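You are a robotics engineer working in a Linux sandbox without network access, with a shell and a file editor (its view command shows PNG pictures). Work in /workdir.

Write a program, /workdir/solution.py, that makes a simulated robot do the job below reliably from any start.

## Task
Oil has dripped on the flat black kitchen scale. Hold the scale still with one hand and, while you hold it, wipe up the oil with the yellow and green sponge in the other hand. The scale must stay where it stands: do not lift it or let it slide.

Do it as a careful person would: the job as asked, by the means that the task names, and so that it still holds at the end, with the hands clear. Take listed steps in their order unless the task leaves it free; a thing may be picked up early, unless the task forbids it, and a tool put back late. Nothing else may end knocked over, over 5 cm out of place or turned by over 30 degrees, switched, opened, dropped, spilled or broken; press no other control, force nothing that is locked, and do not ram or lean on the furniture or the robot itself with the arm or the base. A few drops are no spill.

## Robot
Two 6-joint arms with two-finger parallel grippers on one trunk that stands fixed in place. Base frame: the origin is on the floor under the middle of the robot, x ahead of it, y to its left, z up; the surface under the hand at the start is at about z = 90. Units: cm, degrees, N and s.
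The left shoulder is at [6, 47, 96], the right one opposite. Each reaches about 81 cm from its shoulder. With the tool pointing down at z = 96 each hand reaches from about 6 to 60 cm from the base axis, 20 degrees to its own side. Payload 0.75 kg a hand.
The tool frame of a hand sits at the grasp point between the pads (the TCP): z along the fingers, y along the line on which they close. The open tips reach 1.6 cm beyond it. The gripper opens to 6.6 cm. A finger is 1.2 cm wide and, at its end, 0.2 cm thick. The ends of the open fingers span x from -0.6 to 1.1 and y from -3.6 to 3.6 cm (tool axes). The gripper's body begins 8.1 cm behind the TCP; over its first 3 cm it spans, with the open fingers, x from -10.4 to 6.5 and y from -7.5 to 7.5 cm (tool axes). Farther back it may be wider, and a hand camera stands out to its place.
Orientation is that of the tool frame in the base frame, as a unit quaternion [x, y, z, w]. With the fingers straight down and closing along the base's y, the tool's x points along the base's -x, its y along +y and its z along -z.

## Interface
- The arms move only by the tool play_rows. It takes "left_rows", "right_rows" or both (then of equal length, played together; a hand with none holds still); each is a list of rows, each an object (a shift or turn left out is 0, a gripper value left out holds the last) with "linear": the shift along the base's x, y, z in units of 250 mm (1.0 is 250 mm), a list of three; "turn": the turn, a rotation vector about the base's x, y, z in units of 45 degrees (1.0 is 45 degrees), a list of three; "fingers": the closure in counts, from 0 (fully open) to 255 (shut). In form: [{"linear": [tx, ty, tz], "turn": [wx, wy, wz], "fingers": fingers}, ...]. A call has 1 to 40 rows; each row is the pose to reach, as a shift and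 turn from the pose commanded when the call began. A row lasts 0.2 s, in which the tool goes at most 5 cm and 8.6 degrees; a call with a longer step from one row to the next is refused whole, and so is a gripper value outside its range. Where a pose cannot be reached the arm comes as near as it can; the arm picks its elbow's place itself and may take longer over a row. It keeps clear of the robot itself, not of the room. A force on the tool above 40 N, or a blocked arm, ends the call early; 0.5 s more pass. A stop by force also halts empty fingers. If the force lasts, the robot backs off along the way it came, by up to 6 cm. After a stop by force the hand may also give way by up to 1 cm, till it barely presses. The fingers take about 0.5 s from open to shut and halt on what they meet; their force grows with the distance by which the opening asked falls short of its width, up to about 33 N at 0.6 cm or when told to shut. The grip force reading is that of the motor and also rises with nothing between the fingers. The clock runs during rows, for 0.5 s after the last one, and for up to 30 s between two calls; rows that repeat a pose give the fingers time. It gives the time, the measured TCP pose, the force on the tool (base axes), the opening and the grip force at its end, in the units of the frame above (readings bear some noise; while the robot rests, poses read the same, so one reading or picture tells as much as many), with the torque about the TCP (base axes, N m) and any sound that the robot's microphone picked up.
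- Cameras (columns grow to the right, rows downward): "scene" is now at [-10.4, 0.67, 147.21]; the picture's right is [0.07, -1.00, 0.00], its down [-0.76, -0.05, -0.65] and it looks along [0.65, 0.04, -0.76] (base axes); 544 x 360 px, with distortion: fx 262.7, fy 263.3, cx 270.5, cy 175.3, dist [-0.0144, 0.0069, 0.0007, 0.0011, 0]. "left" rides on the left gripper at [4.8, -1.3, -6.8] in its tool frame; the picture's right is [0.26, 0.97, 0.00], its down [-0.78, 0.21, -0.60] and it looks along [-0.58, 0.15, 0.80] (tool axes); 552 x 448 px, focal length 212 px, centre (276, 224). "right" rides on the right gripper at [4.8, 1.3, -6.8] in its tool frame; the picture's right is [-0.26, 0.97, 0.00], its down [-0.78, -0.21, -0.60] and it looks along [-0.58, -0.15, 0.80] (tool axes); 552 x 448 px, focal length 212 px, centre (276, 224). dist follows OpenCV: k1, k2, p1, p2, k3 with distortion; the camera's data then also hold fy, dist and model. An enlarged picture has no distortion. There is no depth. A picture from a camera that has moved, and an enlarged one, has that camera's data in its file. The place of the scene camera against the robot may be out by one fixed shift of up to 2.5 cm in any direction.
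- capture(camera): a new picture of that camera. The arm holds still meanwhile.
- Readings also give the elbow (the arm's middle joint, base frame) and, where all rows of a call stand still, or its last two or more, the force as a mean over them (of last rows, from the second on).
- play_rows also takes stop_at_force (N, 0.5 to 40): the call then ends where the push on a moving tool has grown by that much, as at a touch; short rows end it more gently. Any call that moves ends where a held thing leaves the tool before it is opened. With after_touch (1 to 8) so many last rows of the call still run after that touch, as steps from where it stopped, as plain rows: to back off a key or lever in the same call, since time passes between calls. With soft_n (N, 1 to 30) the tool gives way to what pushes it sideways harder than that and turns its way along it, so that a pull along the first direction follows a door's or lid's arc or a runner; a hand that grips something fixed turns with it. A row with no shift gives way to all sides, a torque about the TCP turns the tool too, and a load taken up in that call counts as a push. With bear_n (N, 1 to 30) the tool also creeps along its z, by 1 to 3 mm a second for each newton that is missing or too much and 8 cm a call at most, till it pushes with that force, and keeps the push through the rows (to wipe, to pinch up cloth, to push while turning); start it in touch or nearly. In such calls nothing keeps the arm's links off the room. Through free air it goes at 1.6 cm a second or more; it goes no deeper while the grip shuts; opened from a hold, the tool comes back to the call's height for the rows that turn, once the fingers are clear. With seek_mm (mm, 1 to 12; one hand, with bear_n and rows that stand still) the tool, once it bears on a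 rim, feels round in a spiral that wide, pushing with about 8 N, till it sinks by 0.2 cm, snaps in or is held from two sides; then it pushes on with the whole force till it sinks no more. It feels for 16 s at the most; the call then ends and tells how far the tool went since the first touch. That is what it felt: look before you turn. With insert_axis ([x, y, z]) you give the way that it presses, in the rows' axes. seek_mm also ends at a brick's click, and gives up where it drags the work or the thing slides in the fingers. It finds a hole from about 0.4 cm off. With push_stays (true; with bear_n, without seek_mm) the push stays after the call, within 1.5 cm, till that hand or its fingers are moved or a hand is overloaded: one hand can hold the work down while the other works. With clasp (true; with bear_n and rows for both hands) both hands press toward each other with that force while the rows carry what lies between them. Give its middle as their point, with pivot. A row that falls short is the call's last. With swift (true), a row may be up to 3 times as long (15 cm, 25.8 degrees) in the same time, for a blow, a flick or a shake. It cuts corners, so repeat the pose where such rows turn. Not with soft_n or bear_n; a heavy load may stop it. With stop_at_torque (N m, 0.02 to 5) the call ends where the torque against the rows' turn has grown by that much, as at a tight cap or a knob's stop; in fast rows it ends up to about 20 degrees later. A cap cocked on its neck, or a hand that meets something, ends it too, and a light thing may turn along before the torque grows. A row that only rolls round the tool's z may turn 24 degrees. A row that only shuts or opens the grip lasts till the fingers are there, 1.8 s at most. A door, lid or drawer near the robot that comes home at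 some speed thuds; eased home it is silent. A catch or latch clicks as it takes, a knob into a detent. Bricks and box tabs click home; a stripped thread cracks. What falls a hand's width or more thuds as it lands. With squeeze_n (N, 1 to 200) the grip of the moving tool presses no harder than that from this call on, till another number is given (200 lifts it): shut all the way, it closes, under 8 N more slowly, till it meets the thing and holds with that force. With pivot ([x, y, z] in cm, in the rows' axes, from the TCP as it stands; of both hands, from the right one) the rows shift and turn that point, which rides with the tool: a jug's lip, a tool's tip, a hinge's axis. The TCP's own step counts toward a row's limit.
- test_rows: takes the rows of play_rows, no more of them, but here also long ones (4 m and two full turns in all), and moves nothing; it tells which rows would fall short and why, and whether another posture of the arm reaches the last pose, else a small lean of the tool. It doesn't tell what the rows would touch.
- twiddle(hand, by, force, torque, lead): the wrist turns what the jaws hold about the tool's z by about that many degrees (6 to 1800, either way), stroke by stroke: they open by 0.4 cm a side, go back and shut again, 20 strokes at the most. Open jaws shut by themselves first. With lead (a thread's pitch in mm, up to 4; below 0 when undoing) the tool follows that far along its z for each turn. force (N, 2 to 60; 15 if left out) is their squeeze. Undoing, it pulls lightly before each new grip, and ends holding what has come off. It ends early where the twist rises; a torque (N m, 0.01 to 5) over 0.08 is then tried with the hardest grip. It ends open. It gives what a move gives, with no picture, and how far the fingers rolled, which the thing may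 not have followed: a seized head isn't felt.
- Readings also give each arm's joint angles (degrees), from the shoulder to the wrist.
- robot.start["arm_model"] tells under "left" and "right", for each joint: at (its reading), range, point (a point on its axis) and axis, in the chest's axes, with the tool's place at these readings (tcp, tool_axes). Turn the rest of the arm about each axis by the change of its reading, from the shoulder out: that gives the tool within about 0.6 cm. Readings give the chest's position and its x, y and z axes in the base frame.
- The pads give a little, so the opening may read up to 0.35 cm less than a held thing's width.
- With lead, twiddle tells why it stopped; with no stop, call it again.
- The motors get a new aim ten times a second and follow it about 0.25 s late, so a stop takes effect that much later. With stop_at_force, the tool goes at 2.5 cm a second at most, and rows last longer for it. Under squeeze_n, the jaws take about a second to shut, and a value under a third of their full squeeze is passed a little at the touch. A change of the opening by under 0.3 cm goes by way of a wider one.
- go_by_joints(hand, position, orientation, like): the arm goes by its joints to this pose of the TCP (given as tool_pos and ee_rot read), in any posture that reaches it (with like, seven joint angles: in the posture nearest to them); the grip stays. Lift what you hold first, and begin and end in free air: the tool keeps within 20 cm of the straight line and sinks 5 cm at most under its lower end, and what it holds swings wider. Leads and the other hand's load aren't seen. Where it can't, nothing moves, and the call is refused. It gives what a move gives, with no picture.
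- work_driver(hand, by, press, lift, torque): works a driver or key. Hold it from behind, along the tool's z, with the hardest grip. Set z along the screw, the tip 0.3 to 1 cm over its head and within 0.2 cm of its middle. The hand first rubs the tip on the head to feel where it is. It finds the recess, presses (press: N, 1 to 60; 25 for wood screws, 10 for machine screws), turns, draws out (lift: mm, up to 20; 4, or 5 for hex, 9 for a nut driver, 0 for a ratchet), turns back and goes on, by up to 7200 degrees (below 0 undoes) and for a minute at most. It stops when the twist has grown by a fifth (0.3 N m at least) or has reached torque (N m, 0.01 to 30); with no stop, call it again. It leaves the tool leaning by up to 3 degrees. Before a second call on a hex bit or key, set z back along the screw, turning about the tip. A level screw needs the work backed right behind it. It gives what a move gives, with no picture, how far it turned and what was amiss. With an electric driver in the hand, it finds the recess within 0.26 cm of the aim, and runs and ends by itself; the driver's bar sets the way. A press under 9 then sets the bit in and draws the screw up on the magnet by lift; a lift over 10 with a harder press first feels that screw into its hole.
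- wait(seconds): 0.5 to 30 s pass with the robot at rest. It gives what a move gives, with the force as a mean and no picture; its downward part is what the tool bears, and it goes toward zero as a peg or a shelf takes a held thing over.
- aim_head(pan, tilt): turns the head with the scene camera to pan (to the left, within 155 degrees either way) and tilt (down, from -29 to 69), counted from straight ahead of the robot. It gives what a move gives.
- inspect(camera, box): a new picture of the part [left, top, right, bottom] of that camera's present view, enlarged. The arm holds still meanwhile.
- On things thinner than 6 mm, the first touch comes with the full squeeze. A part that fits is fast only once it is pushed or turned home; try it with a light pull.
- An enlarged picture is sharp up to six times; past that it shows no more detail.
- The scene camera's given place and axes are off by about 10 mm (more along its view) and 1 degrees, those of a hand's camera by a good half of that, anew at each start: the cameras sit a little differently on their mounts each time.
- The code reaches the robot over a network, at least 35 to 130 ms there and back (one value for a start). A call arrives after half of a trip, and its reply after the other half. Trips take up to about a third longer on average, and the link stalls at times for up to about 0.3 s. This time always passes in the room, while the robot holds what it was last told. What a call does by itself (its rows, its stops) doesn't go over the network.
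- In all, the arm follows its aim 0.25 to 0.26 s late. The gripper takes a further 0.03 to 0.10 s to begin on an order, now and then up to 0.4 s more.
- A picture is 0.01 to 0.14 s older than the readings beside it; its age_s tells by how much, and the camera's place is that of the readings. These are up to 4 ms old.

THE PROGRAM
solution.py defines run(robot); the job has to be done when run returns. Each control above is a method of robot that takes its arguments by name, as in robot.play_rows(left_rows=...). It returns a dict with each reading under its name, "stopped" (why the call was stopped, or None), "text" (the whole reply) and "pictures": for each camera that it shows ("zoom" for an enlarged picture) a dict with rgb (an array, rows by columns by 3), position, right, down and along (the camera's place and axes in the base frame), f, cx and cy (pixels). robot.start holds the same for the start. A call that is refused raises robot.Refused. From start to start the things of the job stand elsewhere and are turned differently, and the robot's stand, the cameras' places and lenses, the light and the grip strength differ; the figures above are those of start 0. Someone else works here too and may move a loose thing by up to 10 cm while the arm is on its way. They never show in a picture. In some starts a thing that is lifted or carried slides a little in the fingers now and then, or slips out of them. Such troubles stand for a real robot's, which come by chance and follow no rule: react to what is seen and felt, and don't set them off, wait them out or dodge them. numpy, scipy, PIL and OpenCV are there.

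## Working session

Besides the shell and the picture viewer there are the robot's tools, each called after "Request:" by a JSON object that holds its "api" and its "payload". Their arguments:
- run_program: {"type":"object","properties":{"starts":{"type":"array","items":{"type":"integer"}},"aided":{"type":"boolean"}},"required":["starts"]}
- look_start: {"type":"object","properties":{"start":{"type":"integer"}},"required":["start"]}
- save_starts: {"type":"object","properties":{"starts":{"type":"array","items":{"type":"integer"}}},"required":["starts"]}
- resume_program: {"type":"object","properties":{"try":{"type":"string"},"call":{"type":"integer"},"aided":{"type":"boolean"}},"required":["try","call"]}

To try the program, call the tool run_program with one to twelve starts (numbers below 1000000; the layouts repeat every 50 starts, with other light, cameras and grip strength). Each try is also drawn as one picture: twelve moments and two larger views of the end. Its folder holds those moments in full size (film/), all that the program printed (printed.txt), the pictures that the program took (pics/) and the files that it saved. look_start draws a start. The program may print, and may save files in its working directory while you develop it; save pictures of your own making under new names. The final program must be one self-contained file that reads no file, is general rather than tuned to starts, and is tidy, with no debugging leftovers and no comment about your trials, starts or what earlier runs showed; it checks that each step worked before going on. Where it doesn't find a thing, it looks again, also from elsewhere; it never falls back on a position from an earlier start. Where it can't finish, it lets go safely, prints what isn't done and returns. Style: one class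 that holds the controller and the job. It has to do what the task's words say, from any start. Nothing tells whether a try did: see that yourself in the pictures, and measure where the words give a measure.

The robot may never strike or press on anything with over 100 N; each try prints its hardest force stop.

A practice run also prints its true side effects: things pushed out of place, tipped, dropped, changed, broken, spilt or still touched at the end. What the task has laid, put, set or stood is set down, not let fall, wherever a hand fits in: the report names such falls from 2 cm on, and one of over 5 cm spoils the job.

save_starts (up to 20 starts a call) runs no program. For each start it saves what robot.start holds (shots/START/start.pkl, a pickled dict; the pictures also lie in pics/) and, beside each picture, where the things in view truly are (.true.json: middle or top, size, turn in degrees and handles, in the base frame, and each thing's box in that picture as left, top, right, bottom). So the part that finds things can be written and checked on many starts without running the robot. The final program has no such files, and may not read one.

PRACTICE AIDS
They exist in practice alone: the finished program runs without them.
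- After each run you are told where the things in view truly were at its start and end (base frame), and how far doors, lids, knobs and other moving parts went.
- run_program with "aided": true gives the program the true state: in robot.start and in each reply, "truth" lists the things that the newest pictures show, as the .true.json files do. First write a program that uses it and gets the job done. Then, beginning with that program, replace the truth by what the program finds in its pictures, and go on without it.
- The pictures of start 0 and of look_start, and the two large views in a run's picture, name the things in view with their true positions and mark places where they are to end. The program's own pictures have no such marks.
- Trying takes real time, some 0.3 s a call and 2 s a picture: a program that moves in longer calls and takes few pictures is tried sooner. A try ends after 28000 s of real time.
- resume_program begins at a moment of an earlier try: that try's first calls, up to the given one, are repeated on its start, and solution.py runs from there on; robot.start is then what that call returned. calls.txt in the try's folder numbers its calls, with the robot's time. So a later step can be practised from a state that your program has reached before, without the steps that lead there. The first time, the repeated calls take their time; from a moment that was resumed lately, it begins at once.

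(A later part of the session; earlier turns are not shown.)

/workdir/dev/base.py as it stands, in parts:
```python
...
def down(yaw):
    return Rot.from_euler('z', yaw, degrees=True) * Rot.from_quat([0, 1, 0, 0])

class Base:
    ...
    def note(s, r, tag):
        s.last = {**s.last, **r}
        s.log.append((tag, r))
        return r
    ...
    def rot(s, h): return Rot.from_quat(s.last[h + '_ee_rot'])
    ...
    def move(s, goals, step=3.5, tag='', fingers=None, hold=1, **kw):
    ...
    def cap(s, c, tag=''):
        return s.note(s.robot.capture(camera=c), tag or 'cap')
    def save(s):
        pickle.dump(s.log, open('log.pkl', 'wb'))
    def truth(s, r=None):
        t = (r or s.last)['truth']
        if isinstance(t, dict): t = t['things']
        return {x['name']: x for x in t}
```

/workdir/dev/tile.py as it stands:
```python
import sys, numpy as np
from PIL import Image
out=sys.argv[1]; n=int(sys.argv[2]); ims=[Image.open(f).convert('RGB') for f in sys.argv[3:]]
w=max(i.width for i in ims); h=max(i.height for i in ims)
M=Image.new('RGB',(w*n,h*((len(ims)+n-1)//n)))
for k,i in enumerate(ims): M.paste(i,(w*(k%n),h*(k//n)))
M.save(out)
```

View /workdir/dev/t.png

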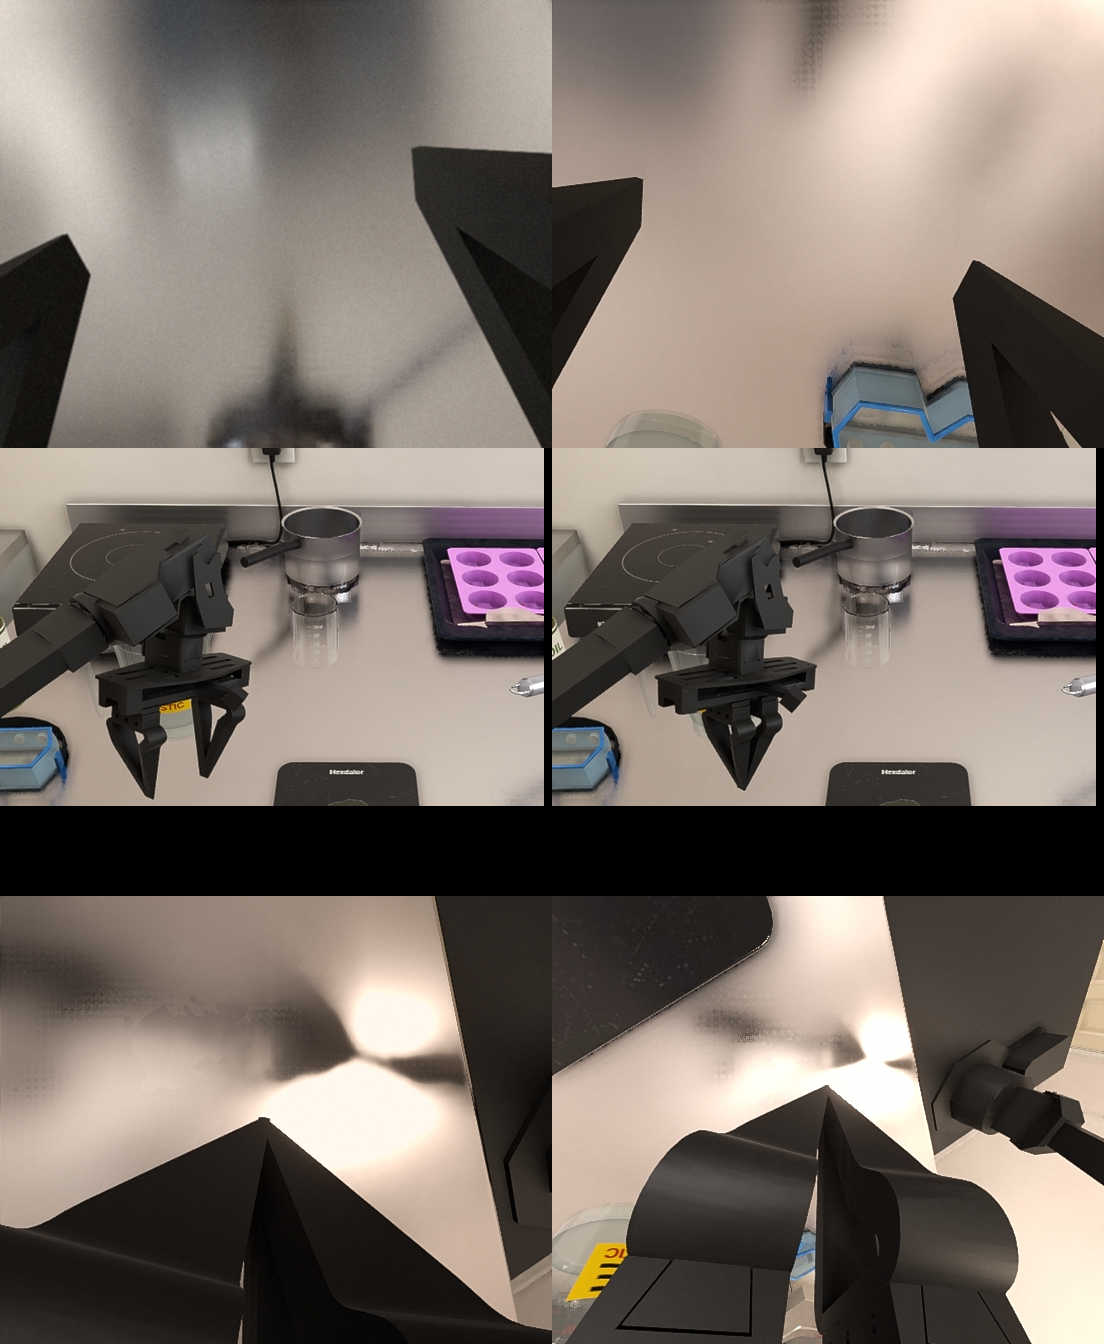

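```bash
cd /workdir; python3 - <<'E'
import pickle
L=pickle.load(open('runs/005_start3/log.pkl','rb'))
print(L[5][1]['text'][:900])
E
cat dev/base.py > solution.py; cat >> solution.py <<'E'
def proj(c, P):
    d = np.array(P) - c['position']
    return np.array([c['cx'] + c['f'] * d @ c['right'] / (d @ c['along']), c['cy'] + c['f'] * d @ c['down'] / (d @ c['along'])])
def run(robot):
    b = Base(robot)
    r = b.move({'left': ([30, 30, 110], down(0)), 'right': ([30, -35, 110], down(0))}, tag='apart')
    b.note(robot.aim_head(pan=0, tilt=35), 'head')
    c = b.cap('scene')['pictures']['scene']
    p = np.array([45, 8, 104.])
    for R in (down(90), Rot.from_euler('x', -35, degrees=True) * down(90), Rot.from_euler('y', -40, degrees=True) * down(90)):
        b.move({'left': (p, R)}, tag='pose', fingers=255)
        r = b.move({'left': (p, R)}, tag='pose', hold=3)
        print(r['left_joint angles'])
        u = proj(c, p + R.apply([0, 0, -12]))
        b.note(robot.inspect(camera='scene', box=[int(u[0] - 100), int(u[1] - 70), int(u[0] + 100), int(u[1] + 62)]), 'zoom')
        b.cap('left')
    b.save()
E
```

```text
time: 6.0
left_tool_pos: [37.35, 16.2, 106.23]
left_ee_rot: [-0.462, 0.864, 0.144, -0.138]
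left_contact_force: [-22.0, 17.9, -13.3]
left_wrist_torque: [-0.23, -0.42, 0.09]
left_finger_gap: 6.59
left_grip_force: 0.1
left_joint angles: [40.6, 34.7, 0.0, 41.1, 10.6, 125.1, 101.3]
left_elbow: [22.69, 32.71, 117.29]
left hand out of reach, approached as far as the arm can: row 10 (row 10: joint 5 at its end (1 is at the shoulder); short by 2.0 cm and 7.0 degrees)
right_tool_pos: [30.23, -34.72, 109.91]
right_ee_rot: [0.002, 1.0, 0.002, -0.004]
right_contact_force: [9.8, 6.3, 2.8]
right_wrist_torque: [0.12, -0.33, -0.01]
right_finger_gap: 6.59
right_grip_force: 0.1
right_joint angles: [26.6, -15.9, 0.0, 99.4, 0.4, 96.9, 26.9]
right_elbow: [3.81, -48.11, 126.49]
left joints allow a turn about the tool's z of: [270.0, -70.0]
chest position: [-0.0, -0.0, 96.0]
chest axes: [[1.0, 0.0, 0.0], [0.0, 
```

Request:
{"api": "run_program", "payload": {"starts": [3], "aided": true}}

```text
start 3: the program ran to its end; ended at 15 s after 15 calls; force stops 0; side effects: none; picture: runs/006_start3/film.png
truly, at the start (base frame, cm): sponge middle [30.5, -15.8, 91.6]; kitchen scale middle [43.0, 0.0, 90.9], turned -90.0 degrees; kitchen scale tare button middle [34.4, -5.5, 91.9], slid to -0.0 (shut 0.0, open 0.2); cordless stick blender middle [67.5, -43.5, 108.5], turned -90.0 degrees; saucepan of soap batter middle [68.5, -36.4, 96.3], turned -90.0 degrees; jug of lye solution middle [64.0, 25.0, 97.2], turned 110.0 degrees
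truly, at the end (base frame, cm): sponge middle [30.5, -15.8, 91.6]; kitchen scale middle [43.0, 0.0, 90.9], turned -90.0 degrees; kitchen scale tare button middle [34.4, -5.5, 91.9], slid to -0.0 (shut 0.0, open 0.2); jug of lye solution middle [64.0, 25.0, 97.2], turned 110.0 degrees; lab beaker middle [80.0, 5.2, 94.7], turned -90.0 degrees; cordless stick blender middle [67.5, -43.5, 108.5], turned -90.0 degrees; splash goggles middle [56.6, 44.1, 91.9], turned -87.0 degrees; saucepan of soap batter middle [68.5, -36.4, 96.3], turned -90.0 degrees
truly, parts that move: kitchen scale tare button slides from 0 (shut) to 2 (open) mm: -0 at the start, -0 to -0 on the way, -0 at the end
apart left t 2.0 at [ 30.31  29.83 110.04] err [ 0.31 -0.17  0.04] [-0.23  0.57  0.34] F [12.6, -8.2, 5.7] gap 6.59 0.0 None []
apart right t 2.0 at [ 30.36 -34.61 109.96] err [ 0.36  0.39 -0.04] [ 0.23  0.34 -0.23] F [12.6, 7.4, 5.5] gap 6.59 0.1 None []
pose left t 6.5 at [ 43.88   9.56 104.28] err [-1.12  1.56  0.28] [ 1.46 -0.16 -5.19] F [2.0, -0.9, 2.5] gap 0.0 25.5 None []
pose left t 7.3 at [ 43.95   9.47 103.67] err [-1.05  1.47 -0.33] [ 1.94  0.16 -5.11] F [5.8, -4.7, 4.2] gap 0.0 25.9 None []
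[45.1, 49.5, 0.0, 15.5, -1.3, 116.4, 129.4]
pose left t 9.4 at [ 45.     7.84 102.74] err [ 0.   -0.16 -1.26] [0.95 1.42 0.74] F [20.4, -14.9, 4.4] gap 0.0 26.2 None []
pose left t 10.8 at [ 45.     8.02 103.51] err [ 0.    0.02 -0.49] [0.28 0.56 0.16] F [-0.7, -1.6, -8.9] gap 0.0 25.6 None []
[35.2, 24.6, 0.0, 67.1, 30.1, 69.7, 119.6]
pose left t 13.3 at [ 44.85   8.1  106.46] err [-0.15  0.1   2.46] [-0.44 -1.43 -2.58] F [-0.6, 2.7, 1.5] gap 0.0 25.7 None []
pose left t 14.7 at [ 44.9    8.12 103.96] err [-0.1   0.12 -0.04] [ 0.1  -0.2   0.21] F [-7.7, 11.4, -2.4] gap 0.0 26.1 None []
[56.3, 22.4, 0.0, 72.0, -36.3, 65.6, 155.8]
```

```bash
cd /workdir; d=$(ls -d runs/* | tail -1); python3 dev/tile.py dev/t.png 2 $(ls $d/pics/*.png | tail -6)
```

```text
(no output)
```

View /workdir/dev/t.png

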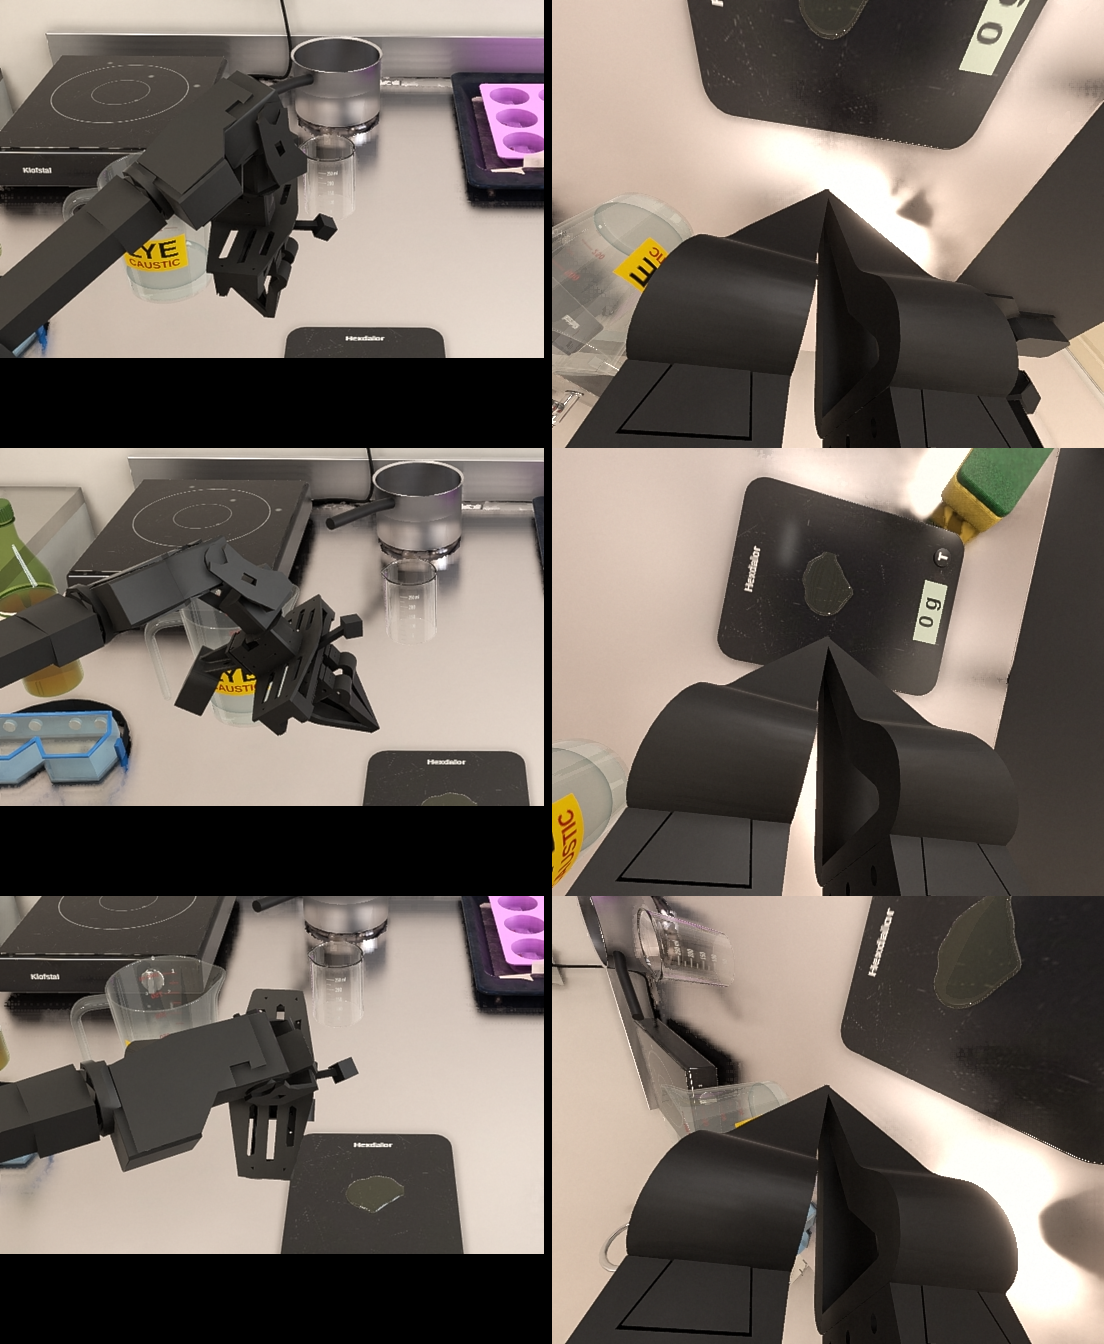

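```bash
cd /workdir; cat > dev/tips.py <<'E'
import pickle, numpy as np, cv2
from scipy.spatial.transform import Rotation as Rot
np.set_printoptions(precision=3, suppress=True, linewidth=200)
res={'left':[], 'right':[]}
tiles=[]
for s in range(40):
    d=pickle.load(open(f'shots/{s}/start.pkl','rb'))
    for h in res:
        p=d['pictures'][h]; im=p['rgb']
        if h=='left': im=im[:,::-1]
        g=cv2.GaussianBlur(im.max(2).astype(np.float32),(0,0),0.7)
        g=cv2.resize(g,None,fx=4,fy=4,interpolation=cv2.INTER_CUBIC)
        out=[]
        for side,box in ((-1,(130,165,240,290)),(1,(310,130,420,260))):
            sub=g[box[1]*4:box[3]*4,box[0]*4:box[2]*4]
            th,m=cv2.threshold(np.clip(sub,0,160).astype(np.uint8),0,255,cv2.THRESH_BINARY_INV+cv2.THRESH_OTSU)
            cs,_=cv2.findContours(m,cv2.RETR_EXTERNAL,cv2.CHAIN_APPROX_NONE)
            c=max(cs,key=cv2.contourArea); a=cv2.approxPolyDP(c,6,True)[:,0,:]
            a=(a+0.5)/4+box[:2]
            out.append(a)
        res[h].append(out)
        if s<6: print(s,h,[o.round(0).astype(int).tolist() for o in out])
pickle.dump(res,open('dev/tips.pkl','wb'))
d=pickle.load(open('shots/0/start.pkl','rb'))
for h in res:
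    p=d['pictures'][h]; R=Rot.from_quat(d[h+'_ee_rot']).inv()
    print(h,R.apply(p['position']-d[h+'_tool_pos']),R.apply(p['right']),R.apply(p['down']),R.apply(p['along']))
E
python3 dev/tips.py
```

```text
0 left [[[186, 196], [130, 221], [130, 271], [151, 254], [130, 286], [130, 290], [177, 290], [196, 215]], [[310, 146], [310, 167], [322, 164], [325, 178], [323, 181], [310, 184], [310, 260], [361, 260], [364, 256], [364, 219], [387, 260], [420, 260], [420, 158], [362, 155], [349, 142], [344, 140], [321, 146], [318, 143], [317, 146]]]
0 right [[[213, 207], [210, 207], [130, 257], [130, 290], [165, 290], [178, 274], [172, 290], [211, 290], [221, 223]], [[356, 171], [356, 190], [394, 259], [420, 260], [420, 179]]]
1 left [[[215, 197], [130, 245], [130, 290], [153, 290], [181, 259], [182, 262], [167, 290], [210, 290], [223, 213]], [[323, 130], [335, 216], [341, 236], [352, 239], [374, 236], [388, 260], [420, 260], [420, 130]]]
1 right [[[193, 204], [130, 237], [130, 290], [158, 264], [159, 266], [145, 290], [187, 290], [203, 222]], [[420, 130], [415, 130], [408, 137], [385, 141], [368, 148], [368, 151], [362, 156], [361, 167], [347, 168], [348, 188], [362, 216], [360, 260], [420, 260]]]
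2 left [[[208, 199], [130, 243], [130, 290], [154, 290], [153, 285], [175, 262], [161, 290], [204, 290], [217, 216]], [[310, 130], [310, 260], [332, 260], [379, 228], [398, 260], [420, 260], [420, 167], [404, 165], [372, 130]]]
2 right [[[210, 215], [206, 215], [130, 265], [130, 290], [166, 290], [174, 281], [175, 283], [172, 290], [206, 290], [217, 229]], [[345, 182], [346, 201], [374, 260], [420, 260], [420, 199]]]
3 left [[[208, 207], [130, 254], [130, 290], [159, 290], [163, 288], [165, 290], [205, 290], [217, 224]], [[420, 130], [377, 141], [357, 143], [325, 149], [322, 152], [310, 154], [310, 243], [313, 260], [420, 260], [420, 167], [416, 166], [420, 158]]]
3 right [[[189, 196], [130, 223], [130, 271], [156, 250], [133, 290], [180, 290], [198, 213]], [[341, 157], [342, 180], [382, 260], [420, 260], [420, 161]]]
4 left [[[193, 214], [130, 250], [130, 290], [148, 290], [155, 283], [152, 290], [190, 290], [203, 231]], [[420, 194], [400, 189], [401, 175], [399, 171], [379, 158], [310, 165], [310, 186], [344, 181], [347, 197], [344, 201], [310, 205], [310, 260], [420, 260]]]
4 right [[[204, 203], [130, 245], [130, 290], [145, 290], [171, 263], [172, 265], [158, 290], [198, 290], [212, 221]], [[310, 132], [310, 191], [339, 193], [343, 190], [348, 178], [350, 188], [387, 260], [420, 260], [420, 130], [373, 130], [370, 139], [374, 169], [351, 166], [357, 145], [353, 138]]]
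5 left [[[193, 202], [130, 232], [130, 287], [156, 263], [140, 290], [185, 290], [202, 221]], [[310, 137], [310, 230], [322, 248], [328, 252], [336, 252], [375, 241], [386, 260], [420, 260], [420, 130], [323, 130]]]
5 right [[[202, 203], [130, 241], [130, 290], [146, 290], [162, 273], [163, 275], [155, 290], [198, 290], [212, 222]], [[396, 130], [391, 151], [387, 159], [372, 162], [371, 184], [377, 194], [377, 200], [370, 216], [368, 235], [372, 240], [373, 249], [378, 253], [412, 254], [417, 260], [420, 260], [420, 130], [412, 130], [402, 160], [400, 158], [410, 130]]]
left [ 4.695 -1.324 -6.862] [ 0.258  0.966 -0.   ] [-0.776  0.207 -0.596] [-0.576  0.154  0.803]
right [ 4.738  1.242 -6.845] [-0.256  0.967 -0.001] [-0.776 -0.206 -0.596] [-0.577 -0.152  0.803]
```

```bash
cd /workdir; cat > dev/tips2.py <<'E'
import pickle, numpy as np
from scipy.optimize import least_squares
np.set_printoptions(precision=3, suppress=True, linewidth=200)
res=pickle.load(open('dev/tips.pkl','rb'))
C0=np.array([4.75,1.28,-6.85]); M=np.array([[-0.257,0.9665,0],[-0.776,-0.2065,-0.596],[-0.576,-0.153,0.803]])
def pr(P,c): q=(np.atleast_2d(P)-c)@M.T; return q[:,:2]/q[:,2:]*212.3+[276,224]
data=[]
for h in res:
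    for s,(a,b) in enumerate(res[h]):
        if len(b)!=5: continue
        b=b.copy()
        if not(b[:,0].min()>315): continue
        i=np.argmax(a[:,0]); Cc=a[i]; top=a[np.argmin(a[:,1])]
        if np.linalg.norm(Cc-top)>26 or np.linalg.norm(Cc-top)<14: continue
        A=a[(a[:,0]<131)]; 
        if not len(A): continue
        A=A[np.argmin(A[:,1])]; D=a[a[:,1]>289]; D=D[np.argmax(D[:,0])]
        Bb=b[b[:,0]<b[:,0].min()+4]
        if len(Bb)!=2: continue
        Bb=Bb[np.argsort(Bb[:,1])]; Db=b[b[:,1]>259]; Db=Db[np.argmin(Db[:,0])]; Ab=b[b[:,0]>419]; Ab=Ab[np.argmin(Ab[:,1])]
        data.append(np.array([A,top,Cc,D,Ab,Bb[0],Bb[1],Db]))
data=np.array(data); print(len(data)); print(data.mean(0), data.std(0))
def dl(p,u): n=np.array([u[1,1]-u[0,1],u[0,0]-u[1,0]]); return (p-u[0])@n/np.linalg.norm(n)
def f(x):
    A=np.array([x[0],x[1],-0.4]);B=np.array([x[2],x[3],1.6]);C=np.array([x[4],3.3,x[7]]);D=np.array([x[5],x[6],-1.4]); cs=x[8:].reshape(-1,3); r=[]
    for d,c in zip(data,cs):
        for k,sg in ((0,-1),(4,1)):
            u=pr(np.array([A,B,C,D])*[1,sg,1],C0+c)
            r+=[dl(d[k],u[:2]),*(u[1]-d[k+1]),*(u[2]-d[k+2]),dl(d[k+3],u[2:])]
        r+=list(c/0.35)
    return np.array(r)
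o=least_squares(f,np.r_[1.1,4,0.6,3.3,-.45,-1,3.3,1.6,np.zeros(3*len(data))],loss='soft_l1')
print(o.x[:8], np.sqrt(np.mean(o.fun**2))); cs=o.x[8:].reshape(-1,3); print(cs.mean(0),cs.std(0),abs(cs).max(0))
E
python3 dev/tips2.py
```

```text
12
[[130.167 242.396]
 [201.875 202.896]
 [210.917 220.312]
 [196.854 289.875]
 [419.875 173.125]
 [350.458 166.292]
 [351.021 187.812]
 [389.188 259.604]] [[ 0.138 15.253]
 [ 9.802  6.758]
 [ 9.022  6.087]
 [11.934  0.   ]
 [ 0.    12.572]
 [ 7.381  8.615]
 [ 6.824  7.008]
 [ 9.476  0.16 ]]
[ 1.229  4.162  0.77   3.355 -0.16  -1.184  3.564  1.468] 0.8192464920672463
[ 0.033 -0.04  -0.002] [0.493 0.284 0.31 ] [0.88  0.442 0.561]
```

```bash
cd /workdir; cat > dev/core.py <<'E'
import cv2
import numpy as np
from scipy.optimize import least_squares
from scipy.spatial.transform import Rotation as Rot

UP = np.array([0.0, 0.0, 1.0])
TABLE_Z = 90.0
SPONGE_SIZE, SPONGE_CORNER, SPONGE_TOP, SCOURER = (9.0, 6.0), 0.8, TABLE_Z + 3.2, 0.7
SCALE_SIZE, SCALE_CORNER, SCALE_TOP = (17.0, 22.0), 2.0, TABLE_Z + 1.8
DISPLAY_AT, DISPLAY_SIZE = (0.0, -8.6), (6.2, 2.8)
BUTTON_AT = (5.5, -8.6)
FINGER = np.array([[1.05, 0.86, -0.4], [0.62, 0.03, 1.6], [-0.35, 0.0, 1.5], [-1.3, 0.25, -1.4]])


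def turn(degrees):
    return Rot.from_euler('z', degrees, degrees=True)


def heading(degrees):
    return turn(degrees).apply([1.0, 0.0, 0.0])


def pointing(azimuth, tilt, roll=0.0):
    return Rot.from_euler('ZYZ', [azimuth, 180 - tilt, roll], degrees=True)


def project(view, points):
    ray = points - view['position']
    depth = np.maximum(ray @ view['along'], 0.1)
    x, y = ray @ view['right'] / depth, ray @ view['down'] / depth
    if view.get('dist') is not None:
        k1, k2, p1, p2 = view['dist'][:4]
        r2 = x * x + y * y
        gain = 1 + k1 * r2 + k2 * r2 * r2
        x, y = x * gain + 2 * p1 * x * y + p2 * (r2 + 2 * x * x), y * gain + p1 * (r2 + 2 * y * y) + 2 * p2 * x * y
    return np.stack([view['cx'] + view['f'] * x, view['cy'] + view.get('fy', view['f']) * y], -1) - 0.5


def sample(image, pixels):
    pixels = np.clip(pixels, -1e4, 1e4).astype(np.float32)
    return cv2.remap(image.astype(np.float32), pixels[..., 0], pixels[..., 1], cv2.INTER_LINEAR,
                     borderMode=cv2.BORDER_CONSTANT, borderValue=(np.nan,) * 3)


def grid(half_x, half_y, cell):
    x, y = (np.arange(-round(h / cell), round(h / cell) + 1) * cell for h in (half_x, half_y))
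    return np.stack([*np.meshgrid(x, y), np.zeros((len(y), len(x)))], -1)


def outside(points, size, corner, at=(0.0, 0.0)):
    q = np.abs(points[..., :2] - at) - np.array(size) / 2 + corner
    return np.linalg.norm(np.maximum(q, 0), axis=-1) + np.minimum(q.max(-1), 0) - corner


def pieces(line, length):
    points = [a + (b - a) * t for a, b in zip(line[:-1], line[1:])
              for t in np.linspace(0, 1, max(1, round(np.linalg.norm(b - a) / length)), endpoint=False)]
    points.append(line[-1])
    return np.stack([points[:-1], points[1:]], 1)


def rim(size, corner, length, at=(0.0, 0.0)):
    line = [np.append((np.array(size) / 2 - corner) * sign + at, 0) + corner * heading(90 * k + a)
            for k, sign in enumerate([(1, 1), (-1, 1), (-1, -1), (1, -1)]) for a in (0, 30, 60, 90)]
    return pieces(np.array(line + line[:1]), length)


def place(pose, points):
    return points @ turn(pose[3]).as_matrix().T + pose[:3]


def tipped(view, tip):
    r = Rot.from_rotvec([tip[0], tip[1], 0], degrees=True)
    pivot = view.get('tcp', view['position'])
    return {**view, 'position': pivot + r.apply(view['position'] - pivot),
            **{k: r.apply(view[k]) for k in ('right', 'down', 'along')}}


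def fit_edges(feature, draw, guess, spread, reaches, step):
    """draw(params) -> pixel segments (n, 2, 2); feature is high on the inner side."""
    feature = cv2.GaussianBlur(feature.astype(np.float32), (0, 0), 0.7)
    guess = params = np.array(guess, float)
    for reach in reaches:
        ends = draw(params)
        middle, run = ends.mean(1), ends[:, 1] - ends[:, 0]
        normal = run[:, ::-1] * [-1, 1] / (np.linalg.norm(run, axis=1, keepdims=True) + 1e-9)
        shifts = np.arange(-reach - 1.5, reach + 1.6, 0.5)
        profile = sample(feature, middle[:, None] + shifts[:, None] * normal[:, None])
        drop = np.nan_to_num(profile[:, :-6] - profile[:, 6:])
        seen = np.isfinite(profile[:, len(shifts) // 2])
        peak = drop.max(1, keepdims=True)
        offset = shifts[3:-3][drop.argmax(1)][:, None]
        weight = np.maximum(drop - 0.6 * peak, 0) * (np.abs(shifts[3:-3] - offset) <= 2) + 1e-9
        offset = (weight * shifts[3:-3]).sum(1) / weight.sum(1)
        use = seen & (peak[:, 0] > step)
        if use.sum() < 12:
            return params, 0.0, 0.0
        goal = middle + offset[:, None] * normal

        def miss(p):
            return ((draw(p).mean(1) - goal) * normal).sum(1)[use]

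        soft = max(0.7, reach / 4)
        params = least_squares(lambda p: np.r_[np.arcsinh(miss(p) / soft), 2 * (p - guess) / spread], params,
                               x_scale=spread, loss='soft_l1', max_nfev=15).x
    hits = (np.abs(miss(params)) < 1.5).sum()
    return params, hits / max(seen.sum(), 1), seen.mean()


def finger_lines(gap):
    return [(FINGER + [0, gap / 2, 0]) * [1, side, 1] for side in (1, -1)]


def calibrate(picture, tcp, rot, gap):
    """Shift of a hand camera on its mount (tool axes), from where it sees the fingertips."""
    a, b = finger_lines(gap)
    edges = np.concatenate([pieces(a, 0.12), pieces(b[::-1], 0.12)])
    matrix = rot.as_matrix()
    dark = -np.log(picture['rgb'].max(2) + 20.0)
    smooth = cv2.GaussianBlur(dark.astype(np.float32), (0, 0), 1.5)

    def draw(shift):
        return project(picture, tcp + (edges - shift) @ matrix.T)

    def contrast(shift):
        ends = draw(shift)
        run = ends[:, 1] - ends[:, 0]
        normal = 3 * run[:, ::-1] * [-1, 1] / np.linalg.norm(run, axis=1, keepdims=True)
        inner, outer = sample(smooth, np.stack([ends.mean(1) - normal, ends.mean(1) + normal]))
        return np.nansum(np.clip(inner - outer, -0.5, 0.5))

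    axis = np.arange(-1.2, 1.21, 0.2)
    guess = max((np.array([x, y, z]) for x in axis for y in axis for z in axis[::2]), key=contrast)
    shift, score, _ = fit_edges(dark, draw, guess, np.full(3, 0.5), (6, 4, 2, 2), 0.15)
    return shift, score


def hand_view(picture, tcp, rot, shift, gap):
    view = {**picture, 'position': picture['position'] + rot.apply(shift), 'tcp': tcp}
    hidden = np.zeros(picture['rgb'].shape[:2], np.uint8)
    for line in finger_lines(gap):
        a, b, c, d = project(view, tcp + rot.apply(line))
        cv2.fillPoly(hidden, [np.int32([b + 12 * (a - b), b, c, c + 12 * (d - c)])], 1)
    hidden = cv2.dilate(hidden, np.ones((13, 13), np.uint8))
    view['rgb'] = np.where(hidden[..., None], np.nan, picture['rgb']).astype(np.float32)
    return view


def find_sponge(view, near, radius):
    rgb = view['rgb'].astype(np.float32)
    cell = 0.2
    plane = grid(radius, radius, cell) + [near[0], near[1], SPONGE_TOP]
    r, g, b = np.moveaxis(cv2.GaussianBlur(np.nan_to_num(sample(rgb, project(view, plane))), (0, 0), 1), -1, 0)
    green = (g > 1.25 * r + 3) & (g > 1.15 * b + 3)
    count, labels, stats, _ = cv2.connectedComponentsWithStats(green.astype(np.uint8))
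    areas = stats[:, cv2.CC_STAT_AREA] * cell ** 2 / np.prod(SPONGE_SIZE)
    border = rim(SPONGE_SIZE, SPONGE_CORNER, 0.3)
    found = []
    for k in range(1, count):
        if not 0.3 < areas[k] < 2.5:
            continue
        (x, y), (w, h), yaw = cv2.minAreaRect(plane[labels == k][:, :2].astype(np.float32))
        for guess in ([x, y, SPONGE_TOP, yaw + 90 * (w < h)], [x, y, SPONGE_TOP, yaw + 90 * (w >= h)]):
            edges = border - SCOURER * UP * faces(view, guess, border, 0.1)[:, None, None]
            found.append(fit_pose(view, rgb[..., 1] - rgb[..., 0], edges, guess, (24, 16, 10, 6, 3, 2), 8))
            if found[-1]['score'] > 0.8:
                break
    return max(found, key=lambda f: f['score'], default=None)


def faces(view, pose, border, slope):
    ends = place(np.array(pose), border)
    normal = np.cross(ends[:, 1] - ends[:, 0], UP)
    ray = view['position'] - ends.mean(1)
    return (normal * ray).sum(1) / np.linalg.norm(normal, axis=1) > slope * ray[:, 2]


def fit_pose(view, feature, edges, guess, reaches, step):
    spread = np.array([3, 3, 1.5, 10, 4, 4] if 'tcp' in view else [3, 3, 1.5, 10, 1, 1], float)
    p, score, seen = fit_edges(feature, lambda p: project(tipped(view, p[4:]), place(p, edges)),
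                               [*guess, 0, 0], spread, reaches, step)
    return {'pose': p[:4], 'tip': p[4:], 'score': score, 'seen': seen, 'edges': edges, 'view': tipped(view, p[4:])}


def find_scale(view, near, radius, yaws):
    cell = 0.4
    light = np.log(view['rgb'].astype(np.float32)[..., 1] + 20)
    plane = grid(radius + 16, radius + 16, cell) + [near[0], near[1], SCALE_TOP]
    flat = sample(light, project(view, plane))
    dark, bright = np.nanpercentile(flat, [5, 85])
    flat = np.nan_to_num(np.clip((flat - (dark + bright) / 2) / (bright - dark) * 4, -1, 1))
    best = (-np.inf, None)
    for yaw in yaws:
        local = grid(16, 16, cell) @ turn(yaw).as_matrix()
        gap, display = outside(local, SCALE_SIZE, SCALE_CORNER), outside(local, DISPLAY_SIZE, 0, DISPLAY_AT) < 0
        pattern = np.where(display, 5.0, np.where(gap < 0, -1.0, gap < 3))
        match = cv2.matchTemplate(flat, pattern.astype(np.float32), cv2.TM_CCORR) / np.abs(pattern).sum()
        _, score, _, (col, row) = cv2.minMaxLoc(match)
        if score > best[0]:
            best = (score, [*plane[row + len(local) // 2, col + len(local) // 2], yaw])
    border = rim(SCALE_SIZE, SCALE_CORNER, 0.6)
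    edges = np.concatenate([border[~faces(view, best[1], border, 0.02)],
                            rim(DISPLAY_SIZE, 0.01, 0.3, DISPLAY_AT)[:, ::-1]])
    fit = fit_pose(view, -light, edges, best[1], (16, 10, 6, 3, 2), 0.25)
    fit['match'] = best[0]
    return fit
E
cat > dev/collect.py <<'E'
def run(robot):
    b = Base(robot)
    T = {}
    T.update(b.truth())
    b.move({'left': ([28, 33, 110], down(0)), 'right': ([28, -40, 110], down(0))}, tag='apart')
    b.note(robot.aim_head(pan=-5, tilt=47), 'head')
    c = b.cap('scene', 'scene')['pictures']['scene']; T.update(b.truth())
    b.cap('left', 'calL'); b.cap('right', 'calR')
    sc = T['kitchen scale']; sp = T['sponge']
    u = project(c, np.array(sc['centre'])); w = 19 * c['f'] / 75
    b.note(robot.inspect(camera='scene', box=[int(u[0] - w), int(u[1] - w * .66), int(u[0] + w), int(u[1] + w * .66)]), 'zoom')
    cs = np.array(sp['corners'])
    e = cs[1]-cs[0] if np.linalg.norm((cs[1]-cs[0])[:2])>7.5 else cs[2]-cs[1]
    az = (np.degrees(np.arctan2(e[1], e[0])) + 55) % 180 - 55
    t = 42 if sc['centre'][1] > 6 else 30
    R = pointing(az, t); p = np.array([*sp['centre'][:2], 0.])
    for z in (102, 96.5):
        p[2] = z
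        b.move({'right': (p, R)}, tag='hover'); r = b.move({'right': (p, R)}, tag='hover'); print(r['right_joint angles'])
        b.cap('right', 'sponge')
    p[2] = 105
    b.move({'right': (p, R)}, tag='up')
    b.move({'right': ([28, -40, 110], down(0))}, tag='apart')
    R = pointing(-80, 32, 180); p = np.array(sc['centre']) + [-4, 7, 0]
    b.move({'left': ([33, 25, 108], down(45))}, tag='via', fingers=255)
    for z in (102, 96):
        p[2] = z
        b.move({'left': (p, R)}, tag='hover'); r = b.move({'left': (p, R)}, tag='hover'); print(r['left_joint angles'])
        b.cap('left', 'scale')
    b.note(robot.inspect(camera='scene', box=[int(u[0] - w), int(u[1] - w * .66), int(u[0] + w), int(u[1] + w * .66)]), 'zoom2')
    b.save()
E
python3 -c "
import sys; sys.path.insert(0,'dev')
from core import *
print(pointing(0,0).as_quat(), pointing(0,30).as_matrix().round(2), pointing(-90,30,180).as_matrix().round(2))"
cat dev/core.py dev/base.py dev/collect.py > solution.py
```

```text
[0.000000e+00 1.000000e+00 0.000000e+00 6.123234e-17] [[-0.87  0.    0.5 ]
 [ 0.    1.    0.  ]
 [-0.5   0.   -0.87]] [[ 0.   -1.    0.  ]
 [-0.87 -0.   -0.5 ]
 [ 0.5   0.   -0.87]]
```

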